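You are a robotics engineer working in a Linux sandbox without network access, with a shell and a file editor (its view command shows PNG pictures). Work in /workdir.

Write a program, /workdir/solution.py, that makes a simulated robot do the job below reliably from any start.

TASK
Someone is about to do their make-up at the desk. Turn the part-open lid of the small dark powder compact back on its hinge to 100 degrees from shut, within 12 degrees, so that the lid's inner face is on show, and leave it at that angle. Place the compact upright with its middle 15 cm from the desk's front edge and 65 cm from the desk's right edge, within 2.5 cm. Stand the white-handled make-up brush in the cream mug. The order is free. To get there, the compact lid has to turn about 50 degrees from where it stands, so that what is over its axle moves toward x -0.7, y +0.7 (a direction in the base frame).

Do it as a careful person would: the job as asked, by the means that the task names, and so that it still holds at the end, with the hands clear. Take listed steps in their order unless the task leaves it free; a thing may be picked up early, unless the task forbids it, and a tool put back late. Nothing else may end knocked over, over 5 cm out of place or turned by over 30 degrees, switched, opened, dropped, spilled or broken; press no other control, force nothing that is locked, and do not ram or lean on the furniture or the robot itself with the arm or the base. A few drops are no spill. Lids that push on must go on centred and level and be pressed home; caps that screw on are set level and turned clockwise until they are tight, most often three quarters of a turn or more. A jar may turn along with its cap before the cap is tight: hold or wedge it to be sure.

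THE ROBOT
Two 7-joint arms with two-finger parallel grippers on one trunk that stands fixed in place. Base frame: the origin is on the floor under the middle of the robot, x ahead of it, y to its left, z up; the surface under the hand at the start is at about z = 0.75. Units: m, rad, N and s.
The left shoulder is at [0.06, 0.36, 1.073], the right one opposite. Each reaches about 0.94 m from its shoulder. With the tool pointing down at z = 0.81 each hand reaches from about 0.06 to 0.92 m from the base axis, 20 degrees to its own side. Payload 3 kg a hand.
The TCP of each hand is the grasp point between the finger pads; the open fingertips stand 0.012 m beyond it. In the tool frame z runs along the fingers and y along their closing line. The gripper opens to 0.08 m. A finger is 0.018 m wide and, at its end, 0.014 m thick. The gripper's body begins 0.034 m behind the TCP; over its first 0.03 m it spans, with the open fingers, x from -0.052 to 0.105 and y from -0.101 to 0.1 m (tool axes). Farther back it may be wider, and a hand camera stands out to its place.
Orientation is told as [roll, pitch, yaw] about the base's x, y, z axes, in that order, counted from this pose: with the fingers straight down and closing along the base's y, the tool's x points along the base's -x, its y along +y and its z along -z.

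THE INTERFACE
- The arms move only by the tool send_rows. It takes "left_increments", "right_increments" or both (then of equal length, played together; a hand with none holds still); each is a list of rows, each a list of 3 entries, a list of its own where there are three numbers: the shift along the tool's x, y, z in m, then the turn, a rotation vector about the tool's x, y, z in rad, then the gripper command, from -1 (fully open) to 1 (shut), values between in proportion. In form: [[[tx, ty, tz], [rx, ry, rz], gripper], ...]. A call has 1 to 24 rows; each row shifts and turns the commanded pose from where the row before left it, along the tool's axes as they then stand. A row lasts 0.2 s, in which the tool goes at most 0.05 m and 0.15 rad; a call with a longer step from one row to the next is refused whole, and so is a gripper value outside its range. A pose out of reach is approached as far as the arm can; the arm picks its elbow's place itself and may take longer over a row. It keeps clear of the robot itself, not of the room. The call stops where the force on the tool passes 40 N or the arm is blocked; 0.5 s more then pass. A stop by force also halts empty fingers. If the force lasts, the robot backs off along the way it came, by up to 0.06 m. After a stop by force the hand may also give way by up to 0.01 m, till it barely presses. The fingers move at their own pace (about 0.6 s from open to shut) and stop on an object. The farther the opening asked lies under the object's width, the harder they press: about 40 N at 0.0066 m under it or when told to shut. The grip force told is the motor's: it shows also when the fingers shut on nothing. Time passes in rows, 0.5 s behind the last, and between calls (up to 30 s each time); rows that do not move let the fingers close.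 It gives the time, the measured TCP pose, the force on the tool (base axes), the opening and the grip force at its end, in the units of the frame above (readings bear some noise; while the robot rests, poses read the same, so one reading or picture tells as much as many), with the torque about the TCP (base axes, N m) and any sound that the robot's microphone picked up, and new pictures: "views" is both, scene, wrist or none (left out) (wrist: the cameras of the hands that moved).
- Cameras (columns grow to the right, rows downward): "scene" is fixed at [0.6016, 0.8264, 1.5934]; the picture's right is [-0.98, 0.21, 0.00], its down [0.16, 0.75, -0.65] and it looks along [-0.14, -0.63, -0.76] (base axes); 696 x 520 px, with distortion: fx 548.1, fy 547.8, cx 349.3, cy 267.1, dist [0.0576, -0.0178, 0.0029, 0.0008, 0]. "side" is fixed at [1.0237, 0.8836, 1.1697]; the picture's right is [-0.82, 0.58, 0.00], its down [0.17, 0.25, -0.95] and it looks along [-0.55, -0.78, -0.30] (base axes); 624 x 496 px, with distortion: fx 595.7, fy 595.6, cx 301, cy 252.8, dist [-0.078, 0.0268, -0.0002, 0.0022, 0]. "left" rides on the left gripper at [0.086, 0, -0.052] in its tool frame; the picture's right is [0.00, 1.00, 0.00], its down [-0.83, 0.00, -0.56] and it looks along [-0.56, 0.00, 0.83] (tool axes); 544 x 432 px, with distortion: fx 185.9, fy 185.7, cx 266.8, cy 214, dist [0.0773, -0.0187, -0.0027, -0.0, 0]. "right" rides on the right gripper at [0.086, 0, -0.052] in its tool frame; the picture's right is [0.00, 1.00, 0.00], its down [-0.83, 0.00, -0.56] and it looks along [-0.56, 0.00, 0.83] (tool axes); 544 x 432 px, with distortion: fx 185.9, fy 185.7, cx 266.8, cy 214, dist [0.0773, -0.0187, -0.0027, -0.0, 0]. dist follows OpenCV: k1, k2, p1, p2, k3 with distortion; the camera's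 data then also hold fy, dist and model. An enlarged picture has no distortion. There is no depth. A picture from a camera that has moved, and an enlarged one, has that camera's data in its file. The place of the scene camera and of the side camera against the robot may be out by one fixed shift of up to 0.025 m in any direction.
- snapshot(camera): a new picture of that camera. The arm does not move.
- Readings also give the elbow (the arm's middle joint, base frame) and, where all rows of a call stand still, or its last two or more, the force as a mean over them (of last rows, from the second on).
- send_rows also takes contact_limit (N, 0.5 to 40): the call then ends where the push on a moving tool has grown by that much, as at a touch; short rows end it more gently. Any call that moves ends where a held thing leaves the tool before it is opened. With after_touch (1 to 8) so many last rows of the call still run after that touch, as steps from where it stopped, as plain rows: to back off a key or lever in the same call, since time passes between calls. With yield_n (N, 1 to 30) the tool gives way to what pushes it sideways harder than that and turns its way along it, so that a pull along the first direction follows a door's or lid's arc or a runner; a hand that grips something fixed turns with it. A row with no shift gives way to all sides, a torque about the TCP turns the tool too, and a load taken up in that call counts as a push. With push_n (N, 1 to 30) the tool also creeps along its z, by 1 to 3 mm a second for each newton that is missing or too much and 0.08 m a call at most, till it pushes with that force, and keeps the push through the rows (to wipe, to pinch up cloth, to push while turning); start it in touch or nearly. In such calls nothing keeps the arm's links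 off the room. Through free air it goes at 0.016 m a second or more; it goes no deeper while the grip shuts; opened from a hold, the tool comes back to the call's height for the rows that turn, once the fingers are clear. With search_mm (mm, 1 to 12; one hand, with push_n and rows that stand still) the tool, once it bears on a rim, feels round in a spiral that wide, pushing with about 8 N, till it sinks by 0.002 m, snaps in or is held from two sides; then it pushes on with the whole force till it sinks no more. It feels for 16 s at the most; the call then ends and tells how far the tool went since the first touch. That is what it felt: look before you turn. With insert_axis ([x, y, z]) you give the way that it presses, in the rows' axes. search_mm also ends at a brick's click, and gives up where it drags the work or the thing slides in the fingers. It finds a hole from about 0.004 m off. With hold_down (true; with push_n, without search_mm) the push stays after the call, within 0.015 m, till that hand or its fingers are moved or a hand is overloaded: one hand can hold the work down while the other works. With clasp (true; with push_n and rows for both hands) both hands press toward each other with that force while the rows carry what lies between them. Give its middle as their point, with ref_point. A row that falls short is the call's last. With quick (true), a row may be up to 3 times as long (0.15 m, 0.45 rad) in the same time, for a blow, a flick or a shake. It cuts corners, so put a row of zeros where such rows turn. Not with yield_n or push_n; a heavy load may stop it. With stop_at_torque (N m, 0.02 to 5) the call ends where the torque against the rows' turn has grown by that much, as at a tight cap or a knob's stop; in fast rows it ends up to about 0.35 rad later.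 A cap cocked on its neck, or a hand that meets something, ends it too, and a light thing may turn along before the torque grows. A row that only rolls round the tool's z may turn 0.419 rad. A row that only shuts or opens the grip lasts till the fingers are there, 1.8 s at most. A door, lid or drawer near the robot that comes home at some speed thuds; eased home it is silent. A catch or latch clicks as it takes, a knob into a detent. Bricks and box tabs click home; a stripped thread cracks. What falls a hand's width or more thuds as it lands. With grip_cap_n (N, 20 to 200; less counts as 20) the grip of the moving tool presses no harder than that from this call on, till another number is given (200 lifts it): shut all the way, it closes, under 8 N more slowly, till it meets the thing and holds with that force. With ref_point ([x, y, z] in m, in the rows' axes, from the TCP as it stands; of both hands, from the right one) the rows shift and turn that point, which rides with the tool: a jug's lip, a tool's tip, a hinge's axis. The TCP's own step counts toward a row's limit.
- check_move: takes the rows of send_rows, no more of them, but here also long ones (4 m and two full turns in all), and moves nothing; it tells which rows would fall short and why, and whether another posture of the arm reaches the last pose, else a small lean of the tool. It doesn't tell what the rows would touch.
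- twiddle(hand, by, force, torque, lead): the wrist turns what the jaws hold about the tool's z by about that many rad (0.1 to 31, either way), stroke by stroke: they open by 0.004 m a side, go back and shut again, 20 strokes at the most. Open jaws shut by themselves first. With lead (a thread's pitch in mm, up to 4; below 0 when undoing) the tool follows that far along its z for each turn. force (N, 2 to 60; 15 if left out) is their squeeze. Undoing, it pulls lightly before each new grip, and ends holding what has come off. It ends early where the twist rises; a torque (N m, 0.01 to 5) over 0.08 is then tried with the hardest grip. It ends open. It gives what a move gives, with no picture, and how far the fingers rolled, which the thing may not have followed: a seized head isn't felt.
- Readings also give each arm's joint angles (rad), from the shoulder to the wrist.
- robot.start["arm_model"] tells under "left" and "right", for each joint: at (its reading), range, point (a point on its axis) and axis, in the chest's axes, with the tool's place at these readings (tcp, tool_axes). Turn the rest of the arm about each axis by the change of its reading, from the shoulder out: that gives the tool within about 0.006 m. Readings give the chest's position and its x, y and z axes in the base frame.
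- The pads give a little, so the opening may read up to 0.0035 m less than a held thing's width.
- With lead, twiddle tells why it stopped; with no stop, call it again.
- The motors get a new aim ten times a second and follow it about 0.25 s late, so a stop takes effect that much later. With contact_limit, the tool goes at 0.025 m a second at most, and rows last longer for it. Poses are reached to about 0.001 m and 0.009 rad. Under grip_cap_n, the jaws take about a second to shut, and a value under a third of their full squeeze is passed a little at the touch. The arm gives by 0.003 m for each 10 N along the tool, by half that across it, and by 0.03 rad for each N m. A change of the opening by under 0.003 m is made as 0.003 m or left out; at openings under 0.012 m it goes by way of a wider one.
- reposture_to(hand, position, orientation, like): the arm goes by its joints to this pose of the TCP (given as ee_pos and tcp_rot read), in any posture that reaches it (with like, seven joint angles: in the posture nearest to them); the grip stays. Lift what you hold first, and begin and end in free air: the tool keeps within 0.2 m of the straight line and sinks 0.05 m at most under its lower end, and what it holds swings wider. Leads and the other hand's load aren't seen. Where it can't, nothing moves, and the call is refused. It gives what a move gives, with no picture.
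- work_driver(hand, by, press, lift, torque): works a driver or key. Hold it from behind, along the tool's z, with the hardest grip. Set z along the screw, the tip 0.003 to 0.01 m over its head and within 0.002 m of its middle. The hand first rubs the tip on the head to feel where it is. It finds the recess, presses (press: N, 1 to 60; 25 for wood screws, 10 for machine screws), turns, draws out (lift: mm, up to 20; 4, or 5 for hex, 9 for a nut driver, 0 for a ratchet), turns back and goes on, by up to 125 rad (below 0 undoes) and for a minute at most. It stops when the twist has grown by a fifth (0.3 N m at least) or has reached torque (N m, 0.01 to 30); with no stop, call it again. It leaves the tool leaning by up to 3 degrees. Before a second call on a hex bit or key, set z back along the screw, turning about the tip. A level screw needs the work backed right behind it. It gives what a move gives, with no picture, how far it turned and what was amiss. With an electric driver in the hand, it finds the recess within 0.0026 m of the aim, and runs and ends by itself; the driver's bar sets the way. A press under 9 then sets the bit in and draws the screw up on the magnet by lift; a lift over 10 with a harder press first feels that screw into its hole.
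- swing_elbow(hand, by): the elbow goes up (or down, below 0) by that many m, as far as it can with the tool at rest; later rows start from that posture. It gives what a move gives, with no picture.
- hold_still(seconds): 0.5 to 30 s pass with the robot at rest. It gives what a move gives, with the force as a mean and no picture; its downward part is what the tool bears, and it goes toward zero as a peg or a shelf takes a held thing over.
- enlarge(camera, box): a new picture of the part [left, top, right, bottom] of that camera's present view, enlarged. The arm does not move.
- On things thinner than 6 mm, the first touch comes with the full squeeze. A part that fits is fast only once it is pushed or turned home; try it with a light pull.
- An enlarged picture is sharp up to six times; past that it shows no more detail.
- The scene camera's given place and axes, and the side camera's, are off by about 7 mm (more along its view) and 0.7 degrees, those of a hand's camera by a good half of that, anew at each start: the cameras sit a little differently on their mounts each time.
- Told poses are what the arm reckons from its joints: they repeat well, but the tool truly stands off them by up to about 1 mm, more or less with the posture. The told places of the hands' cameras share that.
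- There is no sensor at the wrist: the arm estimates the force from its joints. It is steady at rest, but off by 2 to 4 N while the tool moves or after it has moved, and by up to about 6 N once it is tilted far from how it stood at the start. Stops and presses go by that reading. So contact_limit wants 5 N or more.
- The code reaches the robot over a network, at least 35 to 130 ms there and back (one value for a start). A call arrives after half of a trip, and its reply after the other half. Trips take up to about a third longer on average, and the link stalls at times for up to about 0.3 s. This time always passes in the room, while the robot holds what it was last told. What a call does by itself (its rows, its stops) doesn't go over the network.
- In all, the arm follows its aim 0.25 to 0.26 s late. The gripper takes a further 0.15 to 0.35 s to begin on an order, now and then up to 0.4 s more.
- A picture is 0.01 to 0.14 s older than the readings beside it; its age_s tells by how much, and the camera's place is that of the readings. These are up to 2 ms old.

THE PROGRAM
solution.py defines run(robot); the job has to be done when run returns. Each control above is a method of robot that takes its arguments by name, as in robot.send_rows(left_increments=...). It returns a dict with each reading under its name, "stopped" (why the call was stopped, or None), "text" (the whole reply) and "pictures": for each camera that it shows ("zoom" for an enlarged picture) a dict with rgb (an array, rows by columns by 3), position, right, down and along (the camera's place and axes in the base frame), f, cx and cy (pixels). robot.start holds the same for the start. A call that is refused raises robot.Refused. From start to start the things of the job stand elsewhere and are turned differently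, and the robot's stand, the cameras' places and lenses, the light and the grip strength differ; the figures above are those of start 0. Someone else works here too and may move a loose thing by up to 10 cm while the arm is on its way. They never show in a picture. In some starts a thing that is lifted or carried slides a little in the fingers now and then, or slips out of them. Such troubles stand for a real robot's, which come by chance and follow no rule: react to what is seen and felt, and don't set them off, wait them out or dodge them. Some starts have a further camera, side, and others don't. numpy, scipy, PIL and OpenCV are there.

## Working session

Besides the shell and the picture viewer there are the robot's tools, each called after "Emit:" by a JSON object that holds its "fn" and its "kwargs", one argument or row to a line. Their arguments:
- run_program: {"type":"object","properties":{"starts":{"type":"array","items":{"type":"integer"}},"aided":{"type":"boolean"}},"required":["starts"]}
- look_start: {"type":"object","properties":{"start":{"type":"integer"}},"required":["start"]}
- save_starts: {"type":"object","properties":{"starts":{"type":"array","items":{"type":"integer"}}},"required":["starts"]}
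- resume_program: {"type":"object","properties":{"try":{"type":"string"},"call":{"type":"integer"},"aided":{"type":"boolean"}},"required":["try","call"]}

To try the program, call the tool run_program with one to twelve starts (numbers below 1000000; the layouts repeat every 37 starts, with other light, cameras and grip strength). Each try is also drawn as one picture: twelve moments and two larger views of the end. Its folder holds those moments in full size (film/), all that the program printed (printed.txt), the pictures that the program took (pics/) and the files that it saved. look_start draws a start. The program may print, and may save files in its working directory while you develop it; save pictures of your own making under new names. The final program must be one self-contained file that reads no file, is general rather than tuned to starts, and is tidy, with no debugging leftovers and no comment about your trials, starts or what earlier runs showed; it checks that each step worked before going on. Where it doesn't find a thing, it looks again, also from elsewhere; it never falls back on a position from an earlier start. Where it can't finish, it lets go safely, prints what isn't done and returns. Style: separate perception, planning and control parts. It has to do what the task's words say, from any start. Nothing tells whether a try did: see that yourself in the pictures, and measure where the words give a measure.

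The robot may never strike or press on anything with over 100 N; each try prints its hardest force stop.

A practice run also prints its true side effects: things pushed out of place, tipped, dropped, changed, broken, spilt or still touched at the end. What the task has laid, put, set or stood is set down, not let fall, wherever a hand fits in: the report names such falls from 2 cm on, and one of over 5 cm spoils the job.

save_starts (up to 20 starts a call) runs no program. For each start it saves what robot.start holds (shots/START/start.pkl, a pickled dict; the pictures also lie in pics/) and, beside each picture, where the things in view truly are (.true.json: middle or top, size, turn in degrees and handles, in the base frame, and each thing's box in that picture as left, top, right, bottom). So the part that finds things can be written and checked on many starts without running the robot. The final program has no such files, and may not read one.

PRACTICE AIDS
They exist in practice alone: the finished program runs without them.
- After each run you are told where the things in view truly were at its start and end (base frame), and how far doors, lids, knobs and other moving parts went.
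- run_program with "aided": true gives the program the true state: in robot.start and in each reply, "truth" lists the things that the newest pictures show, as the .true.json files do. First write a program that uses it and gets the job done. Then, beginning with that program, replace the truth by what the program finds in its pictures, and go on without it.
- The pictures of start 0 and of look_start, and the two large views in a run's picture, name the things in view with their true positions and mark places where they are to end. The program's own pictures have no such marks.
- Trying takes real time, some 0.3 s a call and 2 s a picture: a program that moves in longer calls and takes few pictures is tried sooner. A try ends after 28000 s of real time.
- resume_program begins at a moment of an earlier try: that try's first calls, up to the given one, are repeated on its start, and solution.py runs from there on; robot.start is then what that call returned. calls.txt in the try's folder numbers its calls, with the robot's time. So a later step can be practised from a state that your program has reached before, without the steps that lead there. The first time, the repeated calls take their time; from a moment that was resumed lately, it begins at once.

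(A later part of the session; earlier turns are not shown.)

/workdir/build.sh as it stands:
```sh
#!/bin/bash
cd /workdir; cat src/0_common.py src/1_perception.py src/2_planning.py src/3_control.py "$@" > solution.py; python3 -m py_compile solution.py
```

```bash
cd /workdir && cat src/3_control.py
```

```text
# ======================================================================================
# Control
# ======================================================================================

TOOL_DOWN = np.diag([-1.0, 1.0, -1.0])
ROWS_PER_CALL = 24
SWING_Z = TRAVEL_Z + 0.05
TOUCH_N, BUMP_N = 6.0, 9.0
GENTLE_GRIP_N, FIRM_GRIP_N = 20.0, 60.0
ROUNDS, TRIES_PER_STEP = 16, 5

# The openings at which the fingers hold what they should.
ON_COMPACT, ON_LID_FACES = (0.055, 0.068), (0.003, 0.012)
ON_FERRULE, ON_BRUSH = (0.0155, 0.023), (0.006, 0.023)


class NoWay(Trouble):
    """No pose with room and in reach was found for a step."""


class Link:
    """The robot with its latest readings."""

    def __init__(self, robot):
        self.robot, self.readings = robot, robot.start

    def call(self, control, **arguments):
        try:
            reply = getattr(self.robot, control)(**arguments)
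        except self.robot.Refused as refusal:
            raise Trouble(f"{control} was refused: {refusal}") from refusal
        if "left_ee_pos" in reply:
            self.readings = reply
        return reply


def hand_pose(readings, side):
    axes = Rotation.from_euler("xyz", readings[f"{side}_tcp_rot"]).as_matrix() @ TOOL_DOWN
    return Pose(np.array(readings[f"{side}_ee_pos"]), axes)


class Arm:
    """One arm with its gripper."""

    def __init__(self, link, side):
        self.link, self.side, self.aimed_gap = link, side, OPEN_GAP
        start = link.robot.start
        chest = Pose(np.array(start["chest position"]), np.array(start["chest axes"]).T)
        self.chain = Chain(start["arm_model"][side], chest)
        self.camera = Camera(link, side)

    @property
    def pose(self):
        return hand_pose(self.link.readings, self.side)

    @property
    def joints(self):
        return np.array(self.link.readings[f"{self.side}_joint angles"])

    @property
    def gap(self):
        return self.link.readings[f"{self.side}_finger_gap"]

    @property
    def holds(self):
        return self.aimed_gap == 0.0 and self.gap > 0.003

    def send(self, control, path, **options):
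        rows, last = [], self.pose
        for pose in path:
            twist = Rotation.from_matrix(last.axes.T @ pose.axes).as_rotvec()
            rows.append([last.to_local(pose.point).tolist(), twist.tolist(), 1 - 2 * self.aimed_gap / OPEN_GAP])
            last = pose
        return self.link.call(control, **{f"{self.side}_increments": rows}, **options)

    def can_follow(self, path):
        picks = np.unique(np.linspace(0, len(path) - 1, ROWS_PER_CALL).round().astype(int))
        try:
            return "every row is in reach" in self.send("check_move", [path[i] for i in picks])["text"]
        except Trouble:
            return False

    def is_at(self, goal, distance=0.004, angle=0.04):
        twist = Rotation.from_matrix(self.pose.axes.T @ goal.axes).magnitude()
        return np.linalg.norm(self.pose.point - goal.point) < distance and twist < angle

    def follow(self, path, **options):
        """Moves along a path; tells whether the hand got to its end."""
        for first in range(0, len(path), ROWS_PER_CALL):
            part = path[first:first + ROWS_PER_CALL]
            stopped = self.send("send_rows", part, **options)["stopped"]
            if stopped and self.holds:
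                self.wait(0.6)      # fingers that have lost their hold need time to shut
            if stopped or not self.is_at(part[-1], 0.006, 0.025):
                return self.is_at(path[-1])
        return True

    def move(self, goal, step=0.03):
        if not self.follow(blend(self.pose, goal, step)):
            raise Trouble(f"the {self.side} hand was stopped on its way")

    def swing_over(self, poses):
        """Goes by the joints to high over the first of these poses, in the posture that suits them all best."""
        self.follow(blend(self.pose, raised(self.pose, SWING_Z)))
        above = raised(poses[0], SWING_Z)
        self.link.call("reposture_to", hand=self.side, position=above.point.tolist(),
                       orientation=Rotation.from_matrix(above.axes @ TOOL_DOWN).as_euler("xyz").tolist(),
                       like=self.chain.posture([above, *poses]).tolist())

    def feel(self, goal, limit):
        """Goes slowly toward the goal until it touches something; tells how far short it stopped."""
        self.follow(blend(self.pose, goal, 0.005), contact_limit=limit)
        return np.linalg.norm(self.pose.point - goal.point)

    def open(self, gap):
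        if gap != self.aimed_gap:
            self.aimed_gap = gap
            self.send("send_rows", [self.pose])

    def close(self, force):
        self.aimed_gap = 0.0
        self.send("send_rows", [self.pose], grip_cap_n=force)
        self.wait(0.5)

    def wait(self, seconds):
        self.link.call("hold_still", seconds=seconds)


class Camera:
    """The camera on one hand."""

    def __init__(self, link, side):
        self.link, self.side, self.shift = link, side, None

    def view(self, picture):
        readings = self.link.readings
        blockers = [part for side in SIDES for part in
                    hand_blockers(hand_pose(readings, side), readings[f"{side}_finger_gap"], side == self.side)]
        return View(picture, np.zeros(3) if self.shift is None else self.shift, blockers)

    def wide_view(self):
        """The first picture that shows the open fingers also tells how the camera sits on its mount."""
        picture = self.link.call("snapshot", camera=self.side)["pictures"][self.side]
        if self.shift is None and self.link.readings[f"{self.side}_finger_gap"] > OPEN_GAP - 0.001:
            self.shift = find_camera_shift(picture, hand_pose(self.link.readings, self.side))
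        return self.view(picture)

    def close_view(self, point, radius):
        """An enlarged view round a point, or None if the camera faces elsewhere."""
        tool = hand_pose(self.link.readings, self.side)
        right, down, along = (tool.axes @ HAND_CAMERA.axes).T
        whole = View({**self.link.robot.start["pictures"][self.side], "position": tool.to_base(HAND_CAMERA.point),
                      "right": right, "down": down, "along": along})
        if not whole.covers(point):
            return None
        pixels = whole.project(point + radius * np.array([right, -right, down, -down, along, -along]))
        box = np.clip([pixels.min(0), pixels.max(0) + 1], 0, whole.size).astype(int)
        return self.view(self.link.call("enlarge", camera=self.side, box=box.ravel().tolist())["pictures"]["zoom"])


class Job:
    """Looks at the desk, does the first step that is still open, and looks again."""

    def __init__(self, robot):
        self.link = Link(robot)
        self.arms = {side: Arm(self.link, side) for side in SIDES}
        self.chains = {side: arm.chain for side, arm in self.arms.items()}
        self.world = World()
        self.unseen = self.world.missing    # what the latest survey did not find
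        self.close_look = None              # the compact as measured from close by, until it is touched
        self.missed = {}                    # for each thing and check, where the check last failed to see it
        self.tries = Counter()

    def other(self, arm):
        return self.arms[SIDES[arm.side == "left"]]

    def note(self, **things):
        self.world = replace(self.world, **things)

    # ---- getting about ---------------------------------------------------------------

    def try_travel(self, arm, goal, then=(), load=None, high=False):
        """Takes a clear route to the goal from which the poses of `then` can be followed, if there is one."""
        world = self.world if load is None else replace(self.world, brush=None)
        onward = through([goal, *then], 0.06, 0.3)[1:]
        for path in plan_routes(world, arm.chain, arm.joints, arm.pose, goal, max(arm.aimed_gap, arm.gap), load, high):
            if arm.can_follow(path + onward):
                if not arm.follow(path):
                    raise Trouble(f"the {arm.side} hand was stopped on its way")
                return True
        return False

    def travel(self, arm, goal):
        """Takes an empty hand to a pose high over the desk, by its joints if no straight route will do."""
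        if not arm.is_at(goal) and not self.try_travel(arm, goal, high=True):
            arm.swing_over([goal])
            arm.move(goal)

    def start_on(self, plans, load=None):
        """Takes a hand to the first pose of the first plan that its arm can carry out, if need be in a new posture."""
        refused = []
        for plan in plans:
            if self.try_travel(self.arms[plan.side], plan.poses[0], plan.poses[1:], load):
                return plan
            refused.append(plan)
        for plan in refused[:2] if load is None else ():
            with suppress(Trouble):
                self.arms[plan.side].swing_over(plan.poses)
            if self.try_travel(self.arms[plan.side], plan.poses[0], plan.poses[1:]):
                return plan
        raise NoWay("no plan can be reached")

    # ---- looking ---------------------------------------------------------------------

    def survey(self):
        """Finds the desk and the things from above, and looks again from elsewhere while one is missing."""
        found = World(self.world.desk)
        for poses in survey_poses(self.world.desk):
            outward_first = sorted(SIDES, key=lambda side: (poses[side].point[1] - self.arms[side].pose.point[1])
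                                   * (-1 if side == "left" else 1))
            for arm in (self.arms[side] for side in outward_first):
                try:
                    self.travel(arm, poses[arm.side])
                except Trouble as trouble:
                    print(f"survey: {trouble}")
                arm.open(OPEN_GAP)
            found = self.complete(found, [arm.camera.wide_view() for arm in self.arms.values()])
            if not found.missing:
                break
        self.unseen, before = found.missing, self.world.brush
        # A brush that stood in the mug is kept clear of even while it isn't made out.
        self.world = replace(found, brush=found.brush or (before if before and before.stands else None))

    def complete(self, found, views):
        """Adds what is missing in `found`, looking first where it was before and then at likely spots."""
        desk, before = found.desk or find_desk(views), self.world
        if desk is None:
            return found
        mug = (found.mug or before.mug and self.pick_out(find_mug, [before.mug.middle], 0.11)
               or self.pick_out(find_mug, mug_spots(views, desk), 0.11))
        brush = found.brush or mug and self.pick_out(lambda view, _: find_standing_brush(view, mug), [mug.rim], 0.11)
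        spots = others_first(dark_spots(views, desk), mug and mug.foot)
        brush = brush or self.pick_out(lambda view, head: find_lying_brush(view, head, mug), spots, 0.16)
        known, spots = before.compact, others_first(spots, brush and brush.at(HEAD_MIDDLE))
        compact = found.compact or self.pick_out(
            lambda view, near: find_compact(view, near, known), [known.middle, *spots] if known else spots, 0.11)
        if compact and self.close_look and alike(compact, self.close_look, 0.008):
            compact = self.close_look
        return World(desk, compact, mug, brush)

    def pick_out(self, find, places, radius):
        """The first thing that `find` makes out in enlarged views of these places."""
        for place in places:
            arms = sorted(self.arms.values(), key=lambda arm: np.linalg.norm(arm.pose.point - place))
            for arm in arms:
                near = np.linalg.norm(arm.pose.point - place) < 0.65
                view = near and arm.camera.close_view(place, radius)
                thing = view and find(view, place)
                if thing:
                    return thing
        return None

    def doubt(self, name, check):
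        """A check missed a thing. The step ends, unless the thing was found in that place again since."""
        thing, earlier = getattr(self.world, name), self.missed.get((name, check))
        self.missed[name, check] = thing
        if earlier is None or not alike(thing, earlier, 0.008):
            raise Trouble(f"the {name} is not where it was")

    def measure_brush(self, arm):
        """Takes the exact place of the lying brush from close above."""
        brush = self.world.brush
        view = arm.camera.close_view(brush.middle, 0.12)
        seen = view and track(view, brush).accepted(0.55)
        if seen and alike(seen, brush, 0.016):
            self.note(brush=seen)
        else:
            self.doubt("brush", "above")

    def measure_compact(self, arm):
        """Takes the exact place and lid angle of the compact from close above."""
        compact, steps = self.world.compact, self.open_steps()
        view = arm.camera.close_view(compact.middle, 0.085)
        seen = view and find_compact(view, compact.middle, compact)
        if not seen:
            self.doubt("compact", "above")
            return
        known_from_afar, self.close_look = compact is not self.close_look, seen
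        self.note(compact=seen)
        if known_from_afar and self.open_steps() != steps:
            raise Trouble("seen from close by, the compact calls for other steps")

    def confirm(self, view, name, distance, check):
        """Makes sure that a thing is still in its place, if the view shows enough of that place."""
        thing = getattr(self.world, name)
        if thing and view.covers(thing.middle):
            fit = track(view, thing)
            if fit.in_view > 0.45 and not (fit.match > 0.42 and alike(fit.thing, thing, distance)):
                self.doubt(name, check)

    def look_round(self, arm, name=None):
        """Checks the thing that the hand is going for, and the mug if that is near enough to be in the way."""
        view, mug = arm.camera.wide_view(), self.world.mug
        if name:
            self.confirm(view, name, 0.005 if name == "compact" else 0.007, "near")
        if mug and np.linalg.norm((mug.foot - arm.pose.point)[:2]) < 0.25:
            self.confirm(view, "mug", 0.014, "beside" if name else "above")

    def mug_has_moved(self, watcher):
        """Looks at the mug from the side, and notes its new place if it has one."""
        mug = self.world.mug
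        view = watcher.camera.close_view(mug.middle, 0.17)
        seen = view and track(view, mug, 0.12).accepted(0.5, 0.35)
        if not seen:
            self.doubt("mug", "side")
        elif not alike(seen, mug, 0.016):
            self.note(mug=seen)
        return self.world.mug is not mug

    # ---- grasping --------------------------------------------------------------------

    def look_closely(self, arm, name, outward, destination):
        """Measures a thing from close above, with the other hand out of the way and facing the destination."""
        target, watcher = getattr(self.world, name).middle, self.other(arm)
        self.travel(watcher, watch_pose(watcher.side, destination, [target]))
        self.start_on(plan_look(self.world, self.chains, arm.side, target, outward))
        measure = self.measure_compact if name == "compact" else self.measure_brush
        measure(arm)

    def first_plan(self, name, planner, destination):
        """Before it gives up on a compact that was seen only from afar, it takes a close look."""
        plan, compact = next(iter(planner(self.world, self.chains)), None), self.world.compact
        if plan is None and name == "compact" and compact is not self.close_look:
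            self.look_closely(self.arms[nearer_first(compact.foot)[0]], name, level(np.pi), destination)
            plan = next(iter(planner(self.world, self.chains)), None)
        if plan is None:
            raise NoWay(f"there is no grasp on the {name}")
        return plan

    def reach_for(self, name, planner, destination):
        """Brings the open fingers round a thing, looking at it on the way; gives the arm and its plan."""
        plan = self.first_plan(name, planner, destination)
        arm = self.arms[plan.side]
        self.look_closely(arm, name, plan.poses[1].axes[:, 0], destination)
        self.look_round(arm)
        arm.open(plan.gap)
        plan = self.start_on(planner(self.world, {arm.side: arm.chain}))
        arm.open(plan.gap)
        self.look_round(arm, name)
        try:
            for _ in range(2):
                short = arm.feel(plan.poses[1], BUMP_N)
                if name == "compact":
                    self.confirm(arm.camera.wide_view(), name, 0.005, "last")
                if short < 0.003:
                    return arm, plan
            raise Trouble(f"the hand met something on its way to the {name}")
        except Trouble:
            arm.move(plan.poses[0], 0.015)
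            raise

    def take(self, arm, plan, force, widths):
        self.close_look = None
        arm.close(force)
        gap = arm.gap
        if not widths[0] < gap < widths[1]:
            self.let_go(arm, plan.gap, plan.poses[0])
            raise Trouble(f"the fingers closed to {gap * 1000:.0f} mm")

    def let_go(self, arm, gap, retreat=None):
        """Opens the fingers and backs off; fingers that are shut on nothing open only once they are clear."""
        if arm.holds:
            arm.open(gap)
            arm.wait(0.5)
        arm.follow(blend(arm.pose, retreat or arm.pose.backed(APPROACH), 0.015))
        arm.open(gap)

    def set_down(self, arm, pose, beyond=0.002):
        """Lowers what the hand holds until it touches; tells how far above the pose that was."""
        for _ in range(2):
            arm.feel(pose.shifted(-beyond * UP), TOUCH_N)
            if arm.pose.point[2] < pose.point[2] + 0.004 or not arm.holds:
                break
        return arm.pose.point[2] - pose.point[2]

    # ---- the compact -----------------------------------------------------------------

    def turn_lid(self):
        arm, plan = self.reach_for("compact", plan_lid, self.world.compact.middle)
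        self.take(arm, plan, GENTLE_GRIP_N, ON_COMPACT)
        compact = self.world.compact
        arc = [plan.poses[1].turned(compact.hinge, turn(compact.hinge_axis, angle))
               for angle in np.linspace(0, LID_GOAL - compact.lid, 16)[1:]]
        try:
            if not arm.follow(arc):
                raise Trouble("the lid did not turn all the way")
            self.note(compact=replace(compact, lid=LID_GOAL))
        finally:
            self.let_go(arm, plan.gap)

    def move_compact(self, planner, force):
        goal = self.world.desk.goal
        arm, plan = self.reach_for("compact", planner, goal)
        self.take(arm, plan, force, ON_COMPACT if plan.gap == OPEN_GAP else ON_LID_FACES)
        _, _, lifted, over, down, _ = plan.poses
        try:
            if not arm.follow(through([arm.pose, lifted, over], 0.015, 0.08)[1:]):
                raise Trouble("the compact did not get to its place")
            self.note(compact=replace(self.world.compact, x=goal[0], y=goal[1]))
        finally:
            height = arm.pose.point[2] - down.point[2]
            if arm.holds and height > 0.003:
                self.set_down(arm, arm.pose.shifted(-height * UP))
            self.let_go(arm, plan.gap)

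    def carry_compact(self):
        self.move_compact(plan_carry, FIRM_GRIP_N)

    def draw_compact(self):
        self.move_compact(plan_draw, GENTLE_GRIP_N)

    # ---- the brush -------------------------------------------------------------------

    def lift_brush(self, planner, destination, widths):
        """Picks the brush up; gives the arm, how the brush lies in its tool frame, and the way to put it back."""
        arm, plan = self.reach_for("brush", planner, destination)
        self.take(arm, plan, FIRM_GRIP_N, widths)
        held = as_held(arm.pose, self.world.brush)
        arm.follow(blend(arm.pose, plan.poses[2], 0.015))
        return arm, held, replace(plan, poses=plan.poses[::-1])

    def require_hold(self, arm):
        if not arm.holds:
            raise Trouble("the brush slipped out of the fingers")

    def lay_brush(self, arm, held, way_back):
        """Lays the held brush on a free place of the desk, or else where it came from."""
        self.require_hold(arm)
        plan = self.start_on(plan_brush_lay(self.world, self.chains, arm.side, held) + [way_back], brush_points(held))
        arm.move(plan.poses[1].shifted(0.02 * UP), 0.02)
        self.set_down(arm, plan.poses[1].shifted(0.002 * UP))
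        self.let_go(arm, plan.gap, plan.poses[2])

    def shift_brush(self):
        self.lay_brush(*self.lift_brush(plan_brush_shift, self.world.desk.goal, ON_BRUSH))

    def lower_into_mug(self, arm, held):
        """Sets the handle's tip on the mug's floor, while the other hand's camera checks where the mug is."""
        watcher = self.other(arm)
        for _ in range(3):
            self.require_hold(arm)
            plan = self.start_on(plan_insertion(self.world, self.chains, arm.side, held), brush_points(held))
            over, down, _ = plan.poses
            post = watch_pose(watcher.side, self.world.mug.middle)
            if not watcher.is_at(post):
                self.try_travel(watcher, post, high=True)
            if self.mug_has_moved(watcher):
                continue
            short = self.set_down(arm, down, 0.008)
            self.require_hold(arm)
            if self.mug_has_moved(watcher):
                arm.move(over, 0.015)
            elif short > 0.02 or has_pivoted(arm.camera.wide_view(), arm.pose, held):
                raise Trouble("the brush met something over the mug's floor")
            else:
                return
        raise Trouble("the mug does not stay in its place")

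    def stand_brush(self):
        arm, held, way_back = self.lift_brush(plan_brush_pick, self.world.mug.middle, ON_FERRULE)
        try:
            self.lower_into_mug(arm, held)
        except Trouble as trouble:
            self.require_hold(arm)
            arm.move(raised(arm.pose, TRAVEL_Z), 0.015)
            self.lay_brush(arm, held, way_back)
            raise Trouble(str(trouble)) from trouble
        self.let_go(arm, BRUSH_GAP)
        brush = find_standing_brush(arm.camera.wide_view(), self.world.mug)
        self.note(brush=brush or Brush.standing(self.world.mug, np.arctan2(*(arm.pose.axes @ held.axis)[1::-1])))

    # ---- the whole job ---------------------------------------------------------------

    def open_steps(self):
        """The steps that are still to do, the preferred one first."""
        world, steps = self.world, []
        if world.brush and world.mug and not world.brush.stands:
            steps += [self.stand_brush, self.shift_brush]
        if world.compact:
            lid_set = abs(world.compact.lid - LID_GOAL) < LID_AIM
            if not lid_set:
                steps.append(self.turn_lid)
            if np.linalg.norm(world.compact.foot - world.desk.goal) > PLACE_AIM:
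                steps += [self.carry_compact] * int(lid_set) + [self.draw_compact]
        return [step for step in steps if self.tries[step] < TRIES_PER_STEP]

    def attempt(self, steps):
        """Does the first step for which there is a way; tells whether there was one."""
        for step in steps:
            self.tries[step] += 1
            try:
                step()
                print(f"{step.__name__}: done")
                return True
            except Trouble as trouble:
                print(f"{step.__name__}: {trouble}")
                self.free_hands()
                if not isinstance(trouble, NoWay):
                    return True
        return False

    def free_hands(self):
        """Whatever a hand still holds is lowered until it rests, and let go."""
        for arm in self.arms.values():
            if arm.holds:
                self.set_down(arm, arm.pose.shifted((DESK_Z + 0.014 - arm.pose.point[2]) * UP))
                self.let_go(arm, OPEN_GAP)

    def work(self):
        self.survey()
        for _ in range(ROUNDS):
            steps = self.open_steps()
            if not steps:
                return
            tried = self.attempt(steps)
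            self.survey()
            if not tried:
                return

    def shortfalls(self):
        """What isn't done, by the latest look at the desk."""
        world = self.world
        lines = [f"the {name} was not found" for name in self.unseen]
        if world.brush and not world.brush.stands:
            lines.append("the brush is not in the mug")
        if world.compact:
            distance = np.linalg.norm(world.compact.foot - world.desk.goal)
            if abs(world.compact.lid - LID_GOAL) > LID_LIMIT:
                lines.append(f"the lid stands at {np.degrees(world.compact.lid):.0f} degrees")
            if distance > PLACE_LIMIT:
                lines.append(f"the compact is {distance * 100:.1f} cm from its place")
        return lines


def run(robot):
    job = Job(robot)
    try:
        job.work()
    except Exception as error:
        print(f"Stopped: {error}")
        with suppress(Trouble):
            job.free_hands()
    shortfalls = job.shortfalls()
    print("Not done: " + "; ".join(shortfalls) if shortfalls else "The job is done.")
```

```bash
cd /workdir && cat mc.py && echo ------- && cat mc6.py && echo ------ && cat ed.py
```

```text
from dev import *
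from dataclasses import replace
import collections
d,T=shot(0); ch=chains_of(d)
def free(w):
    return (S.room(replace(w,compact=None,desk=None),S.compact_points(w.compact))>0.02 and
            (w.brush.stands or S.room(replace(w,brush=None,desk=None),S.brush_points(w.brush))>0.015 and w.desk.from_front(w.brush.at(np.array([0,0.173]))).min()>0.0)
            and 0.03<w.desk.from_front(w.mug.foot)<0.3 and 0.04<w.desk.from_front(w.compact.foot)<0.3)
def layout(r):
    while True:
        k=S.Desk(np.array([r.choice([.44,.49,.54]),r.choice([-.75,-.7,-.65]),.75]),0.)
        c=k.point(r.uniform(.16,.25),r.uniform(.38,.74)); m=k.point(r.uniform(.03,.25),r.uniform(.78,1.13)); b=k.point(r.uniform(.02,.25),r.uniform(.56,.94))
        w=S.World(k,S.Compact(c[0],c[1],r.uniform(-3.14,3.14),S.LID_START),S.Mug(m[0],m[1],r.uniform(-3.14,3.14)),S.Brush.lying(b[0],b[1],r.uniform(-3.14,3.14)))
        if free(w) and np.linalg.norm(m-k.goal)>0.15 and np.linalg.norm(m-c)>0.22 and np.linalg.norm(m-b)>0.135 and np.linalg.norm(c-b)>0.11: return w
def shove(r,w,name):
    for _ in range(100):
        v=r.uniform(.04,.1)*S.level(r.uniform(0,6.28)); a=r.uniform(-.9,.9); t=getattr(w,name)
        if name=='compact': n=replace(w,compact=replace(t,x=t.x+v[0],y=t.y+v[1],heading=t.heading+a))
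        elif name=='mug': n=replace(w,mug=replace(t,x=t.x+v[0],y=t.y+v[1],handle=t.handle+a))
        else: n=replace(w,brush=S.Brush.lying(*(t.middle+v)[:2],t.heading+a))
        if free(n): return n
    return w
def first(planner,w,name):
    p=next(iter(planner(w,ch)),None)
    if p and S.plan_look(w,ch,p.side,getattr(w,name).middle,p.poses[1].axes[:,0]): return p
def step(w):
    if not w.brush.stands:
        p=first(S.plan_brush_pick,w,'brush')
        if p:
            h=S.as_held(p.poses[1],w.brush); i=S.plan_insertion(w,ch,p.side,h)[0]; a=i.poses[1].axes@h.axis
            return 'stand',replace(w,brush=S.Brush.standing(w.mug,np.arctan2(a[1],a[0])))
        p=first(S.plan_brush_shift,w,'brush')
        if p:
            h=S.as_held(p.poses[1],w.brush); l=S.plan_brush_lay(w,ch,p.side,h)
            if l:
                P=l[0].poses[1]; a=P.axes@h.axis; return 'shift',replace(w,brush=S.Brush.lying(*P.to_base(h.middle)[:2],np.arctan2(a[1],a[0])))
    c=w.compact; ok=abs(c.lid-S.LID_GOAL)<.01
    if not ok and first(S.plan_lid,w,'compact'): return 'lid',replace(w,compact=replace(c,lid=S.LID_GOAL))
    if np.linalg.norm(c.foot-w.desk.goal)>0.01:
        for n,pl in [('carry',S.plan_carry)]*int(ok)+[('draw',S.plan_draw)]:
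            p=first(pl,w,'compact')
            if p:
                R=p.poses[4].axes@p.poses[1].axes.T; g=w.desk.goal
                if p.poses[2].point[2]-p.poses[1].point[2]>0.1: n+='HIGH'
                if p.gap!=S.OPEN_GAP: n+='PINCH'
                return n,replace(w,compact=replace(c,x=g[0],y=g[1],heading=c.heading+np.arctan2(R[1,0],R[0,0])))
    return None,w
def sim(seed):
    r=np.random.default_rng(seed); w=layout(r); log=[]
    who=r.choice(['none','compact','compact2','mug','brush'])
    if who in('compact','mug','brush'): w=shove(r,w,str(who))
    for _ in range(8):
        n,w=step(w)
        if n is None: break
        log.append(n)
        if n=='lid' and who=='compact2': w=shove(r,w,'compact')
    done=w.brush.stands and abs(w.compact.lid-S.LID_GOAL)<.01 and np.linalg.norm(w.compact.foot-w.desk.goal)<.011
    return done,str(who),log,w
if __name__=='__main__':
    C=collections.Counter()
    for seed in range(int(sys.argv[1]),int(sys.argv[2])):
        done,who,log,w=sim(seed); C[done,' '.join(log)]+=1
        if not done:
            k=w.desk; f=lambda p:(round(float(k.from_front(p)),2),round(float(k.from_right(p)),2))
            print(seed,who,log,'front',k.corner[0],'compact',f(w.compact.foot),round(np.degrees(S.wrap(w.compact.heading))),'mug',f(w.mug.foot),round(np.degrees(S.wrap(w.mug.handle))),'brush',f(w.brush.middle),round(np.degrees(w.brush.heading)),flush=True)
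    for k,v in C.most_common(): print(v,k)
-------
# hard cases only: shoves that end close to another thing, on the real layouts
from mc import *
import sys
def gapof(w):
    return min(S.room(S.World(mug=w.mug),S.brush_points(w.brush)) if not w.brush.stands else 1,S.room(S.World(mug=w.mug),S.compact_points(w.compact)),
               S.room(S.World(compact=w.compact),S.brush_points(w.brush)))
W=[world_of(shot(s)[1]) for s in range(37)]
C=collections.Counter(); drawn=0
for seed in range(int(sys.argv[1]),int(sys.argv[2])):
    r=np.random.default_rng(seed)
    while True:
        drawn+=1; s=r.integers(37); who=str(r.choice(['compact','mug','brush'])); w=shove(r,W[s],who)
        if gapof(w)<0.045: break
    log=[]; w0=w
    for _ in range(8):
        n,w=step(w)
        if n is None: break
        log.append(n)
    done=bool(w.brush.stands and abs(w.compact.lid-S.LID_GOAL)<.01 and np.linalg.norm(w.compact.foot-w.desk.goal)<.011)
    C[done,' '.join(log)]+=1
    if not done:
        k=w.desk; f=lambda p:(round(float(k.from_front(p)),2),round(float(k.from_right(p)),2))
        print(seed,s,who,log,'gap',round(gapof(w0),3),'front %.2f'%k.corner[0],'compact',f(w.compact.foot),round(np.degrees(S.wrap(w.compact.heading))),'mug',f(w.mug.foot),round(np.degrees(S.wrap(w.mug.handle))),'brush',f(w.brush.middle),round(np.degrees(w.brush.heading)),flush=True)
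print('drawn',drawn)
for k,v in C.most_common(): print(v,k)
------
def sub(f,a,b):
    f={'c':'src/0_common.py','p':'src/1_perception.py','l':'src/2_planning.py','k':'src/3_control.py'}.get(f,f)
    s=open('/workdir/'+f).read(); assert s.count(a)==1,(f,a,s.count(a)); open('/workdir/'+f,'w').write(s.replace(a,b))
```

```bash
cd /workdir && cat src/1_perception.py
```

```text
# ======================================================================================
# Perception
# ======================================================================================

# Weights on the logarithms of red, green and blue. Contrasts in them depend on neither light nor colour cast.
LAYERS = {"light": (0.3, 0.5, 0.2), "red": (1, 0, 0), "blue": (0, 0, 1),
          "yellow": (0.5, 0.5, -1), "cream": (0.5, 0.6, -1), "ruddy": (1, -1, 0)}
DARK = {"red": -0.5}
CREAM = {"cream": 0.08, "light": 0.7}       # yellower than the desk, and lighter than what lies beyond it


def sample(image, pixels, border):
    grid = np.atleast_2d(pixels).astype(np.float32)
    grid = grid.reshape(-1, *grid.shape[-2:])
    return cv2.remap(image, grid, None, cv2.INTER_LINEAR, borderMode=border).reshape(pixels.shape[:-1])


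class View:
    """A picture with the geometry of its camera.

    `shift` corrects the camera's place, in its own axes; `blockers` are point clouds of what may be in the way.
    """

    def __init__(self, picture, shift=(0.0, 0.0, 0.0), blockers=()):
        self.rgb, self.layers = picture["rgb"], {}
        axes = np.column_stack([unit(picture[key]) for key in ("right", "down", "along")])
        self.pose = Pose(np.array(picture["position"]) + axes @ shift, axes)
        self.focal = np.array([picture["f"], picture.get("fy", picture["f"])])
        self.centre = np.array([picture["cx"], picture["cy"]])
        self.distortion = np.array(picture.get("dist", np.zeros(5)), float)
        self.size = np.array(self.rgb.shape[1::-1])
        self.free = np.ones(self.rgb.shape[:2], np.float32)
        for points in blockers:
            points = points[self.pose.to_local(points)[:, 2] > 0.015]
            if len(points) > 2:
                cv2.fillConvexPoly(self.free, cv2.convexHull(self.project(points).astype(np.int32)), 0.0)

    def project(self, points):
        local = self.pose.to_local(points)
        x, y = np.moveaxis(local[..., :2] / np.maximum(local[..., 2:], 1e-3), -1, 0)
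        if self.distortion.any():
            k1, k2, p1, p2, _ = self.distortion
            r2 = np.minimum(x * x + y * y, 3.2)
            gain = 1 + k1 * r2 + k2 * r2 * r2 + np.clip(2 * (p1 * y + p2 * x), -0.1, 0.1)
            x, y = x * gain + p2 * r2, y * gain + p1 * r2
        return np.stack([x, y], -1) * self.focal + self.centre

    def scale(self, point):
        """Pixels per metre at this point."""
        return self.focal[0] / max(self.pose.to_local(point)[2], 0.02)

    def read(self, layer, pixels, blur=0.0):
        key = layer, max(round(blur, 1), 0.3)
        if key not in self.layers:
            logs = np.log(cv2.GaussianBlur(self.rgb.astype(np.float32), (0, 0), 0.7) + 12)
            self.layers[key] = cv2.GaussianBlur(logs @ np.float32(LAYERS[layer]), (0, 0), key[1])
        return sample(self.layers[key], pixels, cv2.BORDER_REPLICATE)

    def sees(self, pixels):
        return sample(self.free, pixels, cv2.BORDER_CONSTANT) > 0.99

    def covers(self, point):
        """Whether the point lies well within the picture."""
        pixel = self.project(point)
        return self.pose.to_local(point)[2] > 0.02 and min(pixel) > 12 and min(self.size - pixel) > 12


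# ---- fitting the outline of a shape to a picture -------------------------------------

@dataclass(frozen=True)
class Part:
    """How a convex part of a thing stands out."""
    contrasts: dict         # inside less outside in layers of the picture, any one of which will do; or none
    hidden_by: tuple = ()   # the numbers of the parts against which its outline is lost


@dataclass(frozen=True)
class Shape:
    parts: tuple
    build: Callable         # parameters, x and y first -> the thing
    corners: Callable       # the thing -> the corner points of each part
    spread: tuple           # how far each parameter may be expected to be off

    def solids(self, values):
        return self.corners(self.build(*values))


@dataclass(frozen=True)
class Fit:
    thing: object
    match: float            # how well the picture bears out the outline that is in view: 1 fully, 0 as by chance
    in_view: float          # share of the outline that is in view
    merit: float            # grows with the length of outline that is borne out

    def accepted(self, match, in_view=0.6):
        """The thing, if the fit is this good."""
        return self.thing if self.match >= match and self.in_view >= in_view else None


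def outward(sides):
    """Unit normals to the sides of a convex hull."""
    return sides @ [[0, -1], [1, 0]] / (np.linalg.norm(sides, axis=1, keepdims=True) + 1e-9)


def encloses(rim, pixels):
    """Whether pixels lie within a closed convex polygon."""
    return (((rim[:-1] - pixels[:, None]) * outward(np.diff(rim, axis=0))).sum(-1) >= 0).all(1)


class Outline:
    """Points on the visible outline of a shape, tied to its corners so that they move with the parameters."""

    def __init__(self, view, shape, values, spacing=0.002):
        self.view, self.shape = view, shape
        solids = shape.solids(values)
        self.scale = view.scale(np.vstack(solids).mean(0))
        corners = [view.project(solid).astype(np.float32) for solid in solids]
        hulls = [cv2.convexHull(pixels, returnPoints=False)[:, 0] for pixels in corners]
        rims = [pixels[np.append(hull, hull[0])] for pixels, hull in zip(corners, hulls)]
        first, columns = 0, []
        for number, (part, hull, rim) in enumerate(zip(shape.parts, hulls, rims)):
            sides = np.diff(rim, axis=0)
            ends = np.append(0, np.cumsum(np.linalg.norm(sides, axis=1)))
            count = int(np.clip(ends[-1] / (spacing * self.scale), 4, 400))
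            steps = np.interp((np.arange(count) + 0.5) / count * ends[-1], ends, np.arange(len(ends)))
            side, share = steps.astype(int) % len(sides), steps % 1
            normals = outward(sides[side])
            pixels, keep = rim[side] + share[:, None] * sides[side], np.full(count, bool(part.contrasts))
            for other, margin in product(part.hidden_by, (0.0, 0.002)):
                keep &= ~encloses(rims[other], pixels + margin * self.scale * normals)
            own = first + hull[side], first + np.roll(hull, -1)[side], share, normals, np.full(count, number)
            columns.append([column[keep] for column in own])
            first += len(solids[number])
        self.starts, self.ends, self.shares, self.normals, self.numbers = map(np.concatenate, zip(*columns))

    def points(self, values):
        corners = np.vstack(self.shape.solids(values))
        return corners[self.starts] + self.shares[:, None] * (corners[self.ends] - corners[self.starts])

    def drops(self, pixels, across, blur):
        """The contrast (1: as expected) across the outline at pixels, given as one column for each point."""
        drops = np.full(pixels.shape[:-1], -np.inf)
        for number, part in enumerate(self.shape.parts):
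            own = self.numbers == number
            for layer, contrast in part.contrasts.items() if own.any() else ():
                inside, outside = (self.view.read(layer, pixels[..., own, :] + offset * self.normals[own], blur)
                                   for offset in (-across, across))
                drops[..., own] = np.maximum(drops[..., own], (inside - outside) / contrast)
        return drops

    def contrasts(self, points, width):
        """The contrast across the outline (1: as expected) and what is in view, for many placings at once."""
        pixels, across = self.view.project(points), float(np.clip(round(width * self.scale), 1.5, 24))
        return np.clip(self.drops(pixels, across, across / 2), -1, 1), self.view.sees(pixels)

    def edges(self, values, reach):
        """For each point the nearest clear edge across the outline, and whether there is one."""
        pixels, step = self.view.project(self.points(values)), max(0.5, 0.00025 * self.scale)
        count = int(max(reach * self.scale / step, 4))
        offsets = step * np.arange(-count, count + 1)
        drops = self.drops(pixels + offsets[:, None, None] * self.normals, 3 * step, step)
        liking = drops / np.sqrt(np.abs(drops) + 0.5) * (1 - 0.5 * (offsets / offsets[-1]) ** 2)[:, None]
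        best = np.clip(liking.argmax(0), 1, len(offsets) - 2)
        before, peak, after = (drops[best + k, np.arange(len(pixels))] for k in (-1, 0, 1))
        fine = np.clip(0.5 * (after - before) / np.maximum(2 * peak - before - after, 1e-6), -2, 2)
        found = self.view.sees(pixels) & (peak > 0.3) & (abs(fine) < 2)
        return pixels + (offsets[best] + step * fine)[:, None] * self.normals, found

    def misses(self, values, targets):
        return ((self.view.project(self.points(values)) - targets) * self.normals).sum(1) / self.scale


def merit(contrasts, seen):
    return ((contrasts - 0.4) * seen).sum(-1)


def refine(view, shape, values):
    """Moves a shape until its outline lies on the edges in the picture."""
    spread = np.array(shape.spread)
    for reach in (0.004, 0.003, 0.002, 0.0015):
        outline, start = Outline(view, shape, values), values
        targets, found = outline.edges(values, reach)

        def errors(trial):
            return np.append(outline.misses(trial, targets)[found] / (reach / 4), (trial - start) / spread)

        values = least_squares(errors, start, x_scale=spread, loss="cauchy", max_nfev=8).x
    outline = Outline(view, shape, values)
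    contrasts, seen = outline.contrasts(outline.points(values), 0.002)
    return Fit(shape.build(*values), contrasts[seen].sum() / max(seen.sum(), 1), seen.mean(), merit(contrasts, seen))


def placings(view, shape, starts, radius, width):
    """Each start moved to its best place within the radius, as (merit, parameters), the best first."""
    ticks = width * np.arange(-int(radius / width), int(radius / width) + 1)
    shifts = np.array([(x, y, 0.0) for x, y in product(ticks, ticks) if np.hypot(x, y) <= radius + width])
    trials = []
    for start in np.array(starts, float):
        outline = Outline(view, shape, start, 0.006)
        merits = merit(*outline.contrasts(outline.points(start) + shifts[:, None], width))
        trials.append((merits.max(), np.concatenate([start[:2] + shifts[merits.argmax(), :2], start[2:]])))
    return sorted(trials, key=lambda trial: -trial[0])


def best_fit(fits):
    return max(fits, key=lambda fit: fit.merit)


def search(view, shape, starts, radius, width=0.003, count=4):
    return best_fit(refine(view, shape, values) for _, values in placings(view, shape, starts, radius, width)[:count])


# ---- the camera on its mount ---------------------------------------------------------

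# The dark pad of a fully open finger as the hand camera sees it, in the tool frame.
PAD_CORNERS = np.array([[0.009, y, z] for y, z in ((0.0385, 0.0105), (0.0495, 0.0105), (0.0495, -0.0045),
                                                   (0.0400, -0.0133), (0.0335, -0.0133), (0.0335, 0.0020))])


def find_camera_shift(picture, tool):
    """How far the hand camera sits off its given place, judged by the open fingers; None if they aren't made out."""
    view = View(picture)
    pads = [tool.to_base(PAD_CORNERS * [1, sign, 1]) for sign in (1, -1)]
    shape = Shape((Part(DARK),) * 2, lambda *offset: np.array(offset),
                  lambda offset: [pad + offset for pad in pads], (0.01,) * 3)
    starts = np.outer(np.arange(-0.015, 0.016, 0.003), UP)
    offset = search(view, shape, starts, 0.012, 0.0015, 2).accepted(0.6)
    return None if offset is None else -offset @ view.pose.axes


# ---- the desk ------------------------------------------------------------------------

def edge_strength(views, lines, inward, width):
    """How plainly lines (given as points along them) part the light desk from darker ground."""
    total, count = 0.0, 0
    for view in views:
        inner, outer = view.project(lines + width * inward), view.project(lines - width * inward)
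        seen = view.sees(inner) & view.sees(outer)
        total = total + (np.tanh(2 * (view.read("light", inner) - view.read("light", outer))) * seen).sum(-1)
        count = count + seen.sum(-1)
    return total / np.maximum(count, 0.6 * lines.shape[-2])


def find_front_edge(views):
    """A point of the desk's front edge, the heading from there to the back, and how plain the edge is."""
    point, heading = np.array([0.5, 0.0, DESK_Z]), 0.0
    for reach, swing, steps, width in ((0.25, 0.15, 100, 0.005), (0.008, 0.012, 32, 0.003)):
        trials = []
        for angle in heading + np.linspace(-swing, swing, 31):
            starts = point + np.outer(np.linspace(-reach, reach, steps), level(angle))
            lines = starts[:, None] + np.outer(np.linspace(-0.45, 0.45, 60), level(angle + np.pi / 2))
            strengths = edge_strength(views, lines, level(angle), width)
            trials.append((starts[strengths.argmax()], angle, strengths.max()))
        point, heading, strength = max(trials, key=lambda trial: trial[2])
    return point, heading, strength


def find_desk(views):
    """The right edge is the first plain one on the way out along the front edge."""
    point, heading, strength = find_front_edge(views)
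    left = level(heading + np.pi / 2)
    corners = point - np.outer(np.arange(0.3, 1.1, 0.0005), left)
    lines = corners[:, None] + np.outer(np.linspace(0.02, 0.24, 40), level(heading))
    strengths = edge_strength(views, lines, left, 0.004)
    plain = np.flatnonzero(strengths > max(0.3, 0.6 * strengths.max()))
    if strength < 0.4 or not len(plain):
        return None
    return Desk(corners[plain[0] + strengths[plain[0]:plain[0] + 24].argmax()], heading)


# ---- the shapes of the things --------------------------------------------------------

def lathe(*profile, count=36):
    """The corners of a round solid, from (radius, height) pairs."""
    return np.array([radius * level(angle) + height * UP for radius, height in profile for angle in circle(count)])


def slab(low, high, bevel=0.001):
    """The corners of one half of the compact: a rounded square with eased edges."""
    rounding = lathe((COMPACT_CORNER - bevel, low), (COMPACT_CORNER, low + bevel), (COMPACT_CORNER, high - bevel),
                     (COMPACT_CORNER - bevel, high), count=20) @ turn(UP, np.pi / 20)
    return rounding + np.sign(rounding) * [1, 1, 0] * (COMPACT_HALF - COMPACT_CORNER)


BASE, LID, POWDER = slab(0, BASE_HEIGHT), slab(0.0005, LID_THICKNESS), lathe((POWDER_RADIUS, BASE_HEIGHT))
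MUG_BODY = lathe((MUG_RADIUS - 0.003, 0), (MUG_RADIUS, 0.005), (MUG_RADIUS, MUG_HEIGHT - 0.001))
MUG_MOUTH = lathe((MUG_BORE + 0.0005, MUG_HEIGHT - 0.001))
MUG_TOP = lathe((MUG_RADIUS + 0.004, 0.055), (MUG_RADIUS + 0.004, MUG_HEIGHT + 0.004))
MUG_HANDLE = np.vstack([lathe((0.003, -0.005), (0.006, 0), (0.003, 0.005), count=8) + [reach, 0, height]
                        for reach, height in ((0.036, 0.078), (0.051, 0.08), (0.063, 0.073), (0.0705, 0.056),
                                              (0.067, 0.038), (0.054, 0.02), (0.036, 0.011))])
WHOLE_HANDLE = lathe((0.0033, 0), (HANDLE_RADIUS, 0.02), (0.0063, FERRULE_START), count=12)
UPPER_HANDLE = np.maximum(WHOLE_HANDLE, [-np.inf, -np.inf, 0.055])
FERRULE = lathe((0.006, FERRULE_START), (0.0102, FERRULE_END), count=12)
BRISTLES = lathe((0.012, FERRULE_END), (0.024, 0.165), (0.012, BRUSH_LENGTH), count=16)


def compact_corners(compact):
    base = compact.base_pose
    return base.to_base(BASE), compact.lid_pose.to_base(LID), base.to_base(POWDER)


def brush_corners(brush):
    pose = Pose(brush.tip, frame(brush.axis, level(brush.heading + np.pi / 2)))
    parts = UPPER_HANDLE if brush.stands else WHOLE_HANDLE, FERRULE, BRISTLES
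    return [np.maximum(pose.to_base(part), [-np.inf, -np.inf, DESK_Z]) for part in parts]


COMPACT_SHAPE = Shape((Part(DARK, (1,)), Part(DARK, (0,)), Part({"red": 0.5}, (1,))),
                      Compact, compact_corners, (0.01, 0.01, 0.2, 0.2))
MUG_SHAPE = Shape((Part(CREAM), Part({"blue": -0.12})),
                  Mug, lambda mug: (MUG_BODY + mug.foot, MUG_MOUTH + mug.foot), (0.01, 0.01))
MUG_FOOT_SHAPE = Shape((Part(CREAM, (1,)), Part({})),
                       Mug, lambda mug: (MUG_BODY + mug.foot, MUG_TOP + mug.foot), (0.01, 0.01))
HANDLE_SHAPE = Shape((Part(CREAM), Part(CREAM, (0,))),
                     Mug, lambda mug: (MUG_BODY + mug.foot, mug.pose.to_base(MUG_HANDLE)), (0.01, 0.01, 0.2))
LYING_SHAPE = Shape((Part({"light": 0.12}, (1, 2)), Part({"yellow": 0.25}, (2,)), Part(DARK)),
                    Brush.lying, brush_corners, (0.01, 0.01, 0.2))
STANDING_SHAPE = Shape((Part({"yellow": -0.1}, (1, 2)), Part({"yellow": 0.15}, (2,)), Part(DARK)),
                       lambda x, y, *lean: Brush.standing(Mug(x, y), *lean), brush_corners, (0.002, 0.002, 0.2, 0.005))


# ---- where to look closer ------------------------------------------------------------

def distinct(ranked):
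    """The places of (merit, place) pairs, the best first, without those close to a better one."""
    places = []
    for _, place in sorted(ranked, key=lambda pair: -pair[0]):
        if all(np.linalg.norm(place - other) > 0.03 for other in places):
            places.append(place)
    return places


def mug_spots(views, desk):
    """Places on the desk where the mug may stand, the likeliest first."""
    tiles = [desk.point(depth, along) for depth in np.arange(0.07, 0.4, 0.1) for along in np.arange(0.07, 1.5, 0.1)]
    ranked = []
    for view in views:
        starts = [tile[:2] for tile in tiles if view.covers(tile) and np.linalg.norm(tile - view.pose.point) < 0.65]
        ranked += [(score, Mug(*values).middle) for score, values in placings(view, MUG_SHAPE, starts, 0.07, 0.0035)]
    return distinct(ranked)[:3]


def dark_spots(views, desk):
    """Places on the desk that may hold the compact or the bristles, the likeliest first."""
    step, ranked = 0.004, []
    depths, alongs = np.meshgrid(np.arange(0.006, 0.46, step), np.arange(0.01, 1.5, step), indexing="ij")
    points = desk.point(depths[..., None], alongs[..., None])
    for view in views:
        pixels = view.project(points)
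        seen = view.sees(pixels)
        bare = seen & (depths < 0.25)
        if not bare.any():
            continue
        red, ruddy = (np.where(seen, values - np.median(values[bare]), 0.0)
                      for values in (view.read("red", pixels), view.read("ruddy", pixels)))
        ground = cv2.medianBlur(np.clip(128 + 60 * red, 0, 255).astype(np.uint8), 35) / 60 - 128 / 60
        dark = seen & (red - ground < -0.55) & (ruddy > -0.12) & (ruddy < 0.5)
        weight, share = (cv2.GaussianBlur(np.float32(mask), (0, 0), 0.018 / step) for mask in (seen, dark))
        share /= np.maximum(weight, 0.6)
        for cell in zip(*np.nonzero((share == cv2.dilate(share, np.ones((19, 19)))) & (share > 0.1))):
            ray = view.pose.point - points[cell]
            ranked.append((share[cell] - 4 * max(0.0, depths[cell] - 0.3), points[cell] + 0.025 * ray / ray[2]))
    return distinct(ranked)[:7]


def others_first(spots, taken):
    """The spots, with those last that a thing at `taken` accounts for."""
    return sorted(spots, key=lambda spot: taken is not None and np.linalg.norm((spot - taken)[:2]) < 0.05)


# ---- making a thing out in a close view; each gives None if it isn't there -----------

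def find_compact(view, near, known=None):
    """Where the outline leaves the lid's angle in doubt, the angle that it was last `known` to have decides."""
    def search_at(lid, count):
        return search(view, COMPACT_SHAPE, [(*near[:2], heading, lid) for heading in circle(24)], 0.048, 0.004, count)

    expected = known.lid if known else LID_START
    fits = [search_at(expected, 5)]
    if fits[0].match < 0.93 or abs(fits[0].thing.lid - expected) > 0.15:
        fits += [search_at(lid, 2) for lid in np.linspace(0, LID_STOP, 9)]
    fit = max(fits, key=lambda fit: fit.merit - 15 * abs(fit.thing.lid - expected))
    return fit.accepted(0.72) if -0.1 < fit.thing.lid < LID_STOP + 0.15 else None


def find_mug(view, near):
    mug = search(view, MUG_SHAPE, [near[:2]], 0.05, 0.002).accepted(0.6)
    if mug is None:
        return None
    trials = []
    for values in ((mug.x, mug.y, heading) for heading in circle(72)):
        outline = Outline(view, HANDLE_SHAPE, values)
        contrasts, seen = outline.contrasts(outline.points(values), 0.003)
        trials.append((merit(contrasts, seen & (outline.numbers == 1)), Mug(*values)))
    score, with_handle = max(trials, key=lambda trial: trial[0])
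    return with_handle if score > 4 else mug


def find_lying_brush(view, head, mug):
    starts = [(*(head - (HEAD_MIDDLE - FERRULE_START) * level(heading))[:2], heading) for heading in circle(72)]
    brush = search(view, LYING_SHAPE, starts, 0.03).accepted(0.62)
    if brush and mug:
        gaps = np.linalg.norm((brush.at(np.linspace(0, HEAD_MIDDLE, 20)) - mug.foot)[:, :2], axis=1)
        return brush if gaps.min() > MUG_BORE - 0.003 else None
    return brush


def find_standing_brush(view, mug):
    """A brush that points at the camera doesn't count: it looks too much like the shade in an empty mug."""
    starts = [(mug.x, mug.y, heading, splay) for heading in circle(48) for splay in (0.031, 0.02, 0.01, 0.0)]
    fit = search(view, STANDING_SHAPE, starts, 0.003)
    end_on = unit(view.pose.point - fit.thing.middle) @ fit.thing.axis > np.cos(np.radians(25))
    return None if end_on else fit.accepted(0.6, 0.5)


def has_pivoted(view, tool, held):
    """Whether a hand's camera sees the brush in its fingers from the side, as it does once the handle has caught."""
    def build(pivot, slide):
        axes = tool.axes @ turn([0, 1, 0], pivot)
        return Brush(tool.point + axes @ held.at(slide), axes @ held.axis)

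    shape = Shape((Part({}), *LYING_SHAPE.parts[1:]), build, brush_corners, (0.1, 0.005))
    return search(view, shape, [(pivot, 0.0) for pivot in np.arange(-1.4, -0.4, 0.07)], 0.0, 0.002).match > 0.36


def track(view, thing, radius=0.012):
    """Fits a known thing anew, near to where it was."""
    if isinstance(thing, Compact):
        return search(view, COMPACT_SHAPE, [(thing.x, thing.y, thing.heading, thing.lid)], radius)
    if isinstance(thing, Mug):
        sees_mouth = unit(view.pose.point - thing.rim)[2] > 0.3
        return search(view, MUG_SHAPE if sees_mouth else MUG_FOOT_SHAPE, [(thing.x, thing.y)], radius)
    return search(view, LYING_SHAPE, [(*thing.middle[:2], thing.heading)], radius)


def alike(thing, other, distance):
    """Whether two sightings of a thing agree in place and in how it is turned."""
    turned = 0.0 if isinstance(thing, Mug) else abs(wrap(thing.heading - other.heading))
    return np.linalg.norm(thing.middle - other.middle) < distance and turned < distance / 0.06
```

```bash
cd /workdir && ./build.sh && (time python3 mc.py 431 432; python3 mc6.py 82 83) 2>&1 | tail -20; cat dev.py | head -40; ls
```

```text
431 mug ['lid', 'carry'] front 0.54 compact (0.15, 0.65) -114 mug (0.22, 0.94) -104 brush (0.21, 0.83) -169
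1 (np.False_, 'lid carry')

real	0m1.226s
user	0m1.300s
sys	0m0.092s
82 6 brush ['lid', 'carry'] gap 0.039 front 0.54 compact (0.15, 0.65) -125 mug (0.2, 0.94) 90 brush (0.12, 0.92) 117
drawn 11
1 (False, 'lid carry')
import json,glob,pickle,os,time,sys
import numpy as np
def load(parts=('0_common','1_perception','2_planning','3_control')):
    import types
    m=types.ModuleType('sol'); sys.modules['sol']=m
    for p in parts:
        f=f'/workdir/src/{p}.py'
        if os.path.exists(f): exec(compile(open(f).read(),f,'exec'),m.__dict__)
    return m
S=load()
def world_of(T):
    r=np.radians
    k=T['desk front']['top']; desk=S.Desk(np.array([k[0]-0.13,k[1]-0.63,0.75]),0.)
    c=T['powder compact']; comp=S.Compact(*c['centre'][:2],r(c['yaw']-90),r(T['compact lid']['now']))
    m=T['mug']; p=np.array(m['centre'])-0.019*S.level(r(m['yaw'])); mug=S.Mug(p[0],p[1],r(m['yaw']))
    b=T['makeup brush']; p=np.array(b['centre'])+0.0105*S.level(r(b['yaw'])); br=S.Brush.lying(p[0],p[1],r(b['yaw']))
    return S.World(desk,comp,mug,br)
def shot(s):
    d=pickle.load(open(f'/workdir/shots/{s}/start.pkl','rb')); T={}
    for f in glob.glob(f'/workdir/shots/{s}/pics/*.true.json'):
        for t in json.load(open(f))['things']: T[t['name']]=t
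    return d,T
def chains_of(d):
    chest=S.Pose(np.array(d['chest position']),np.array(d['chest axes']).T)
    return {s:S.Chain(d['arm_model'][s],chest) for s in S.SIDES}
__pycache__
aid.py
build.sh
data.py
dev.py
dv.py
e1.py
e2.py
e3.py
e4.py
e5.py
e6.py
e7.py
e8.py
ed.py
far.py
fault.py
fault2.py
fault3.py
good_v1.py
kit.py
lg.py
m100.txt
m50.txt
mc.py
mc2.py
mc3.py
mc4.py
mc5.py
mc6.py
mg.py
mk.sh
mont.py
nt.sh
o2.txt
pics
pin.py
rp.py
runs
shots
solution.py
src
start0
step.py
t1.py
t2.py
t3.py
t4.py
t5.py
t6.py
t7.py
t8.py
t9.py
tabul.py
tcal.py
tp.py
tplan.py
trace.py
v
```

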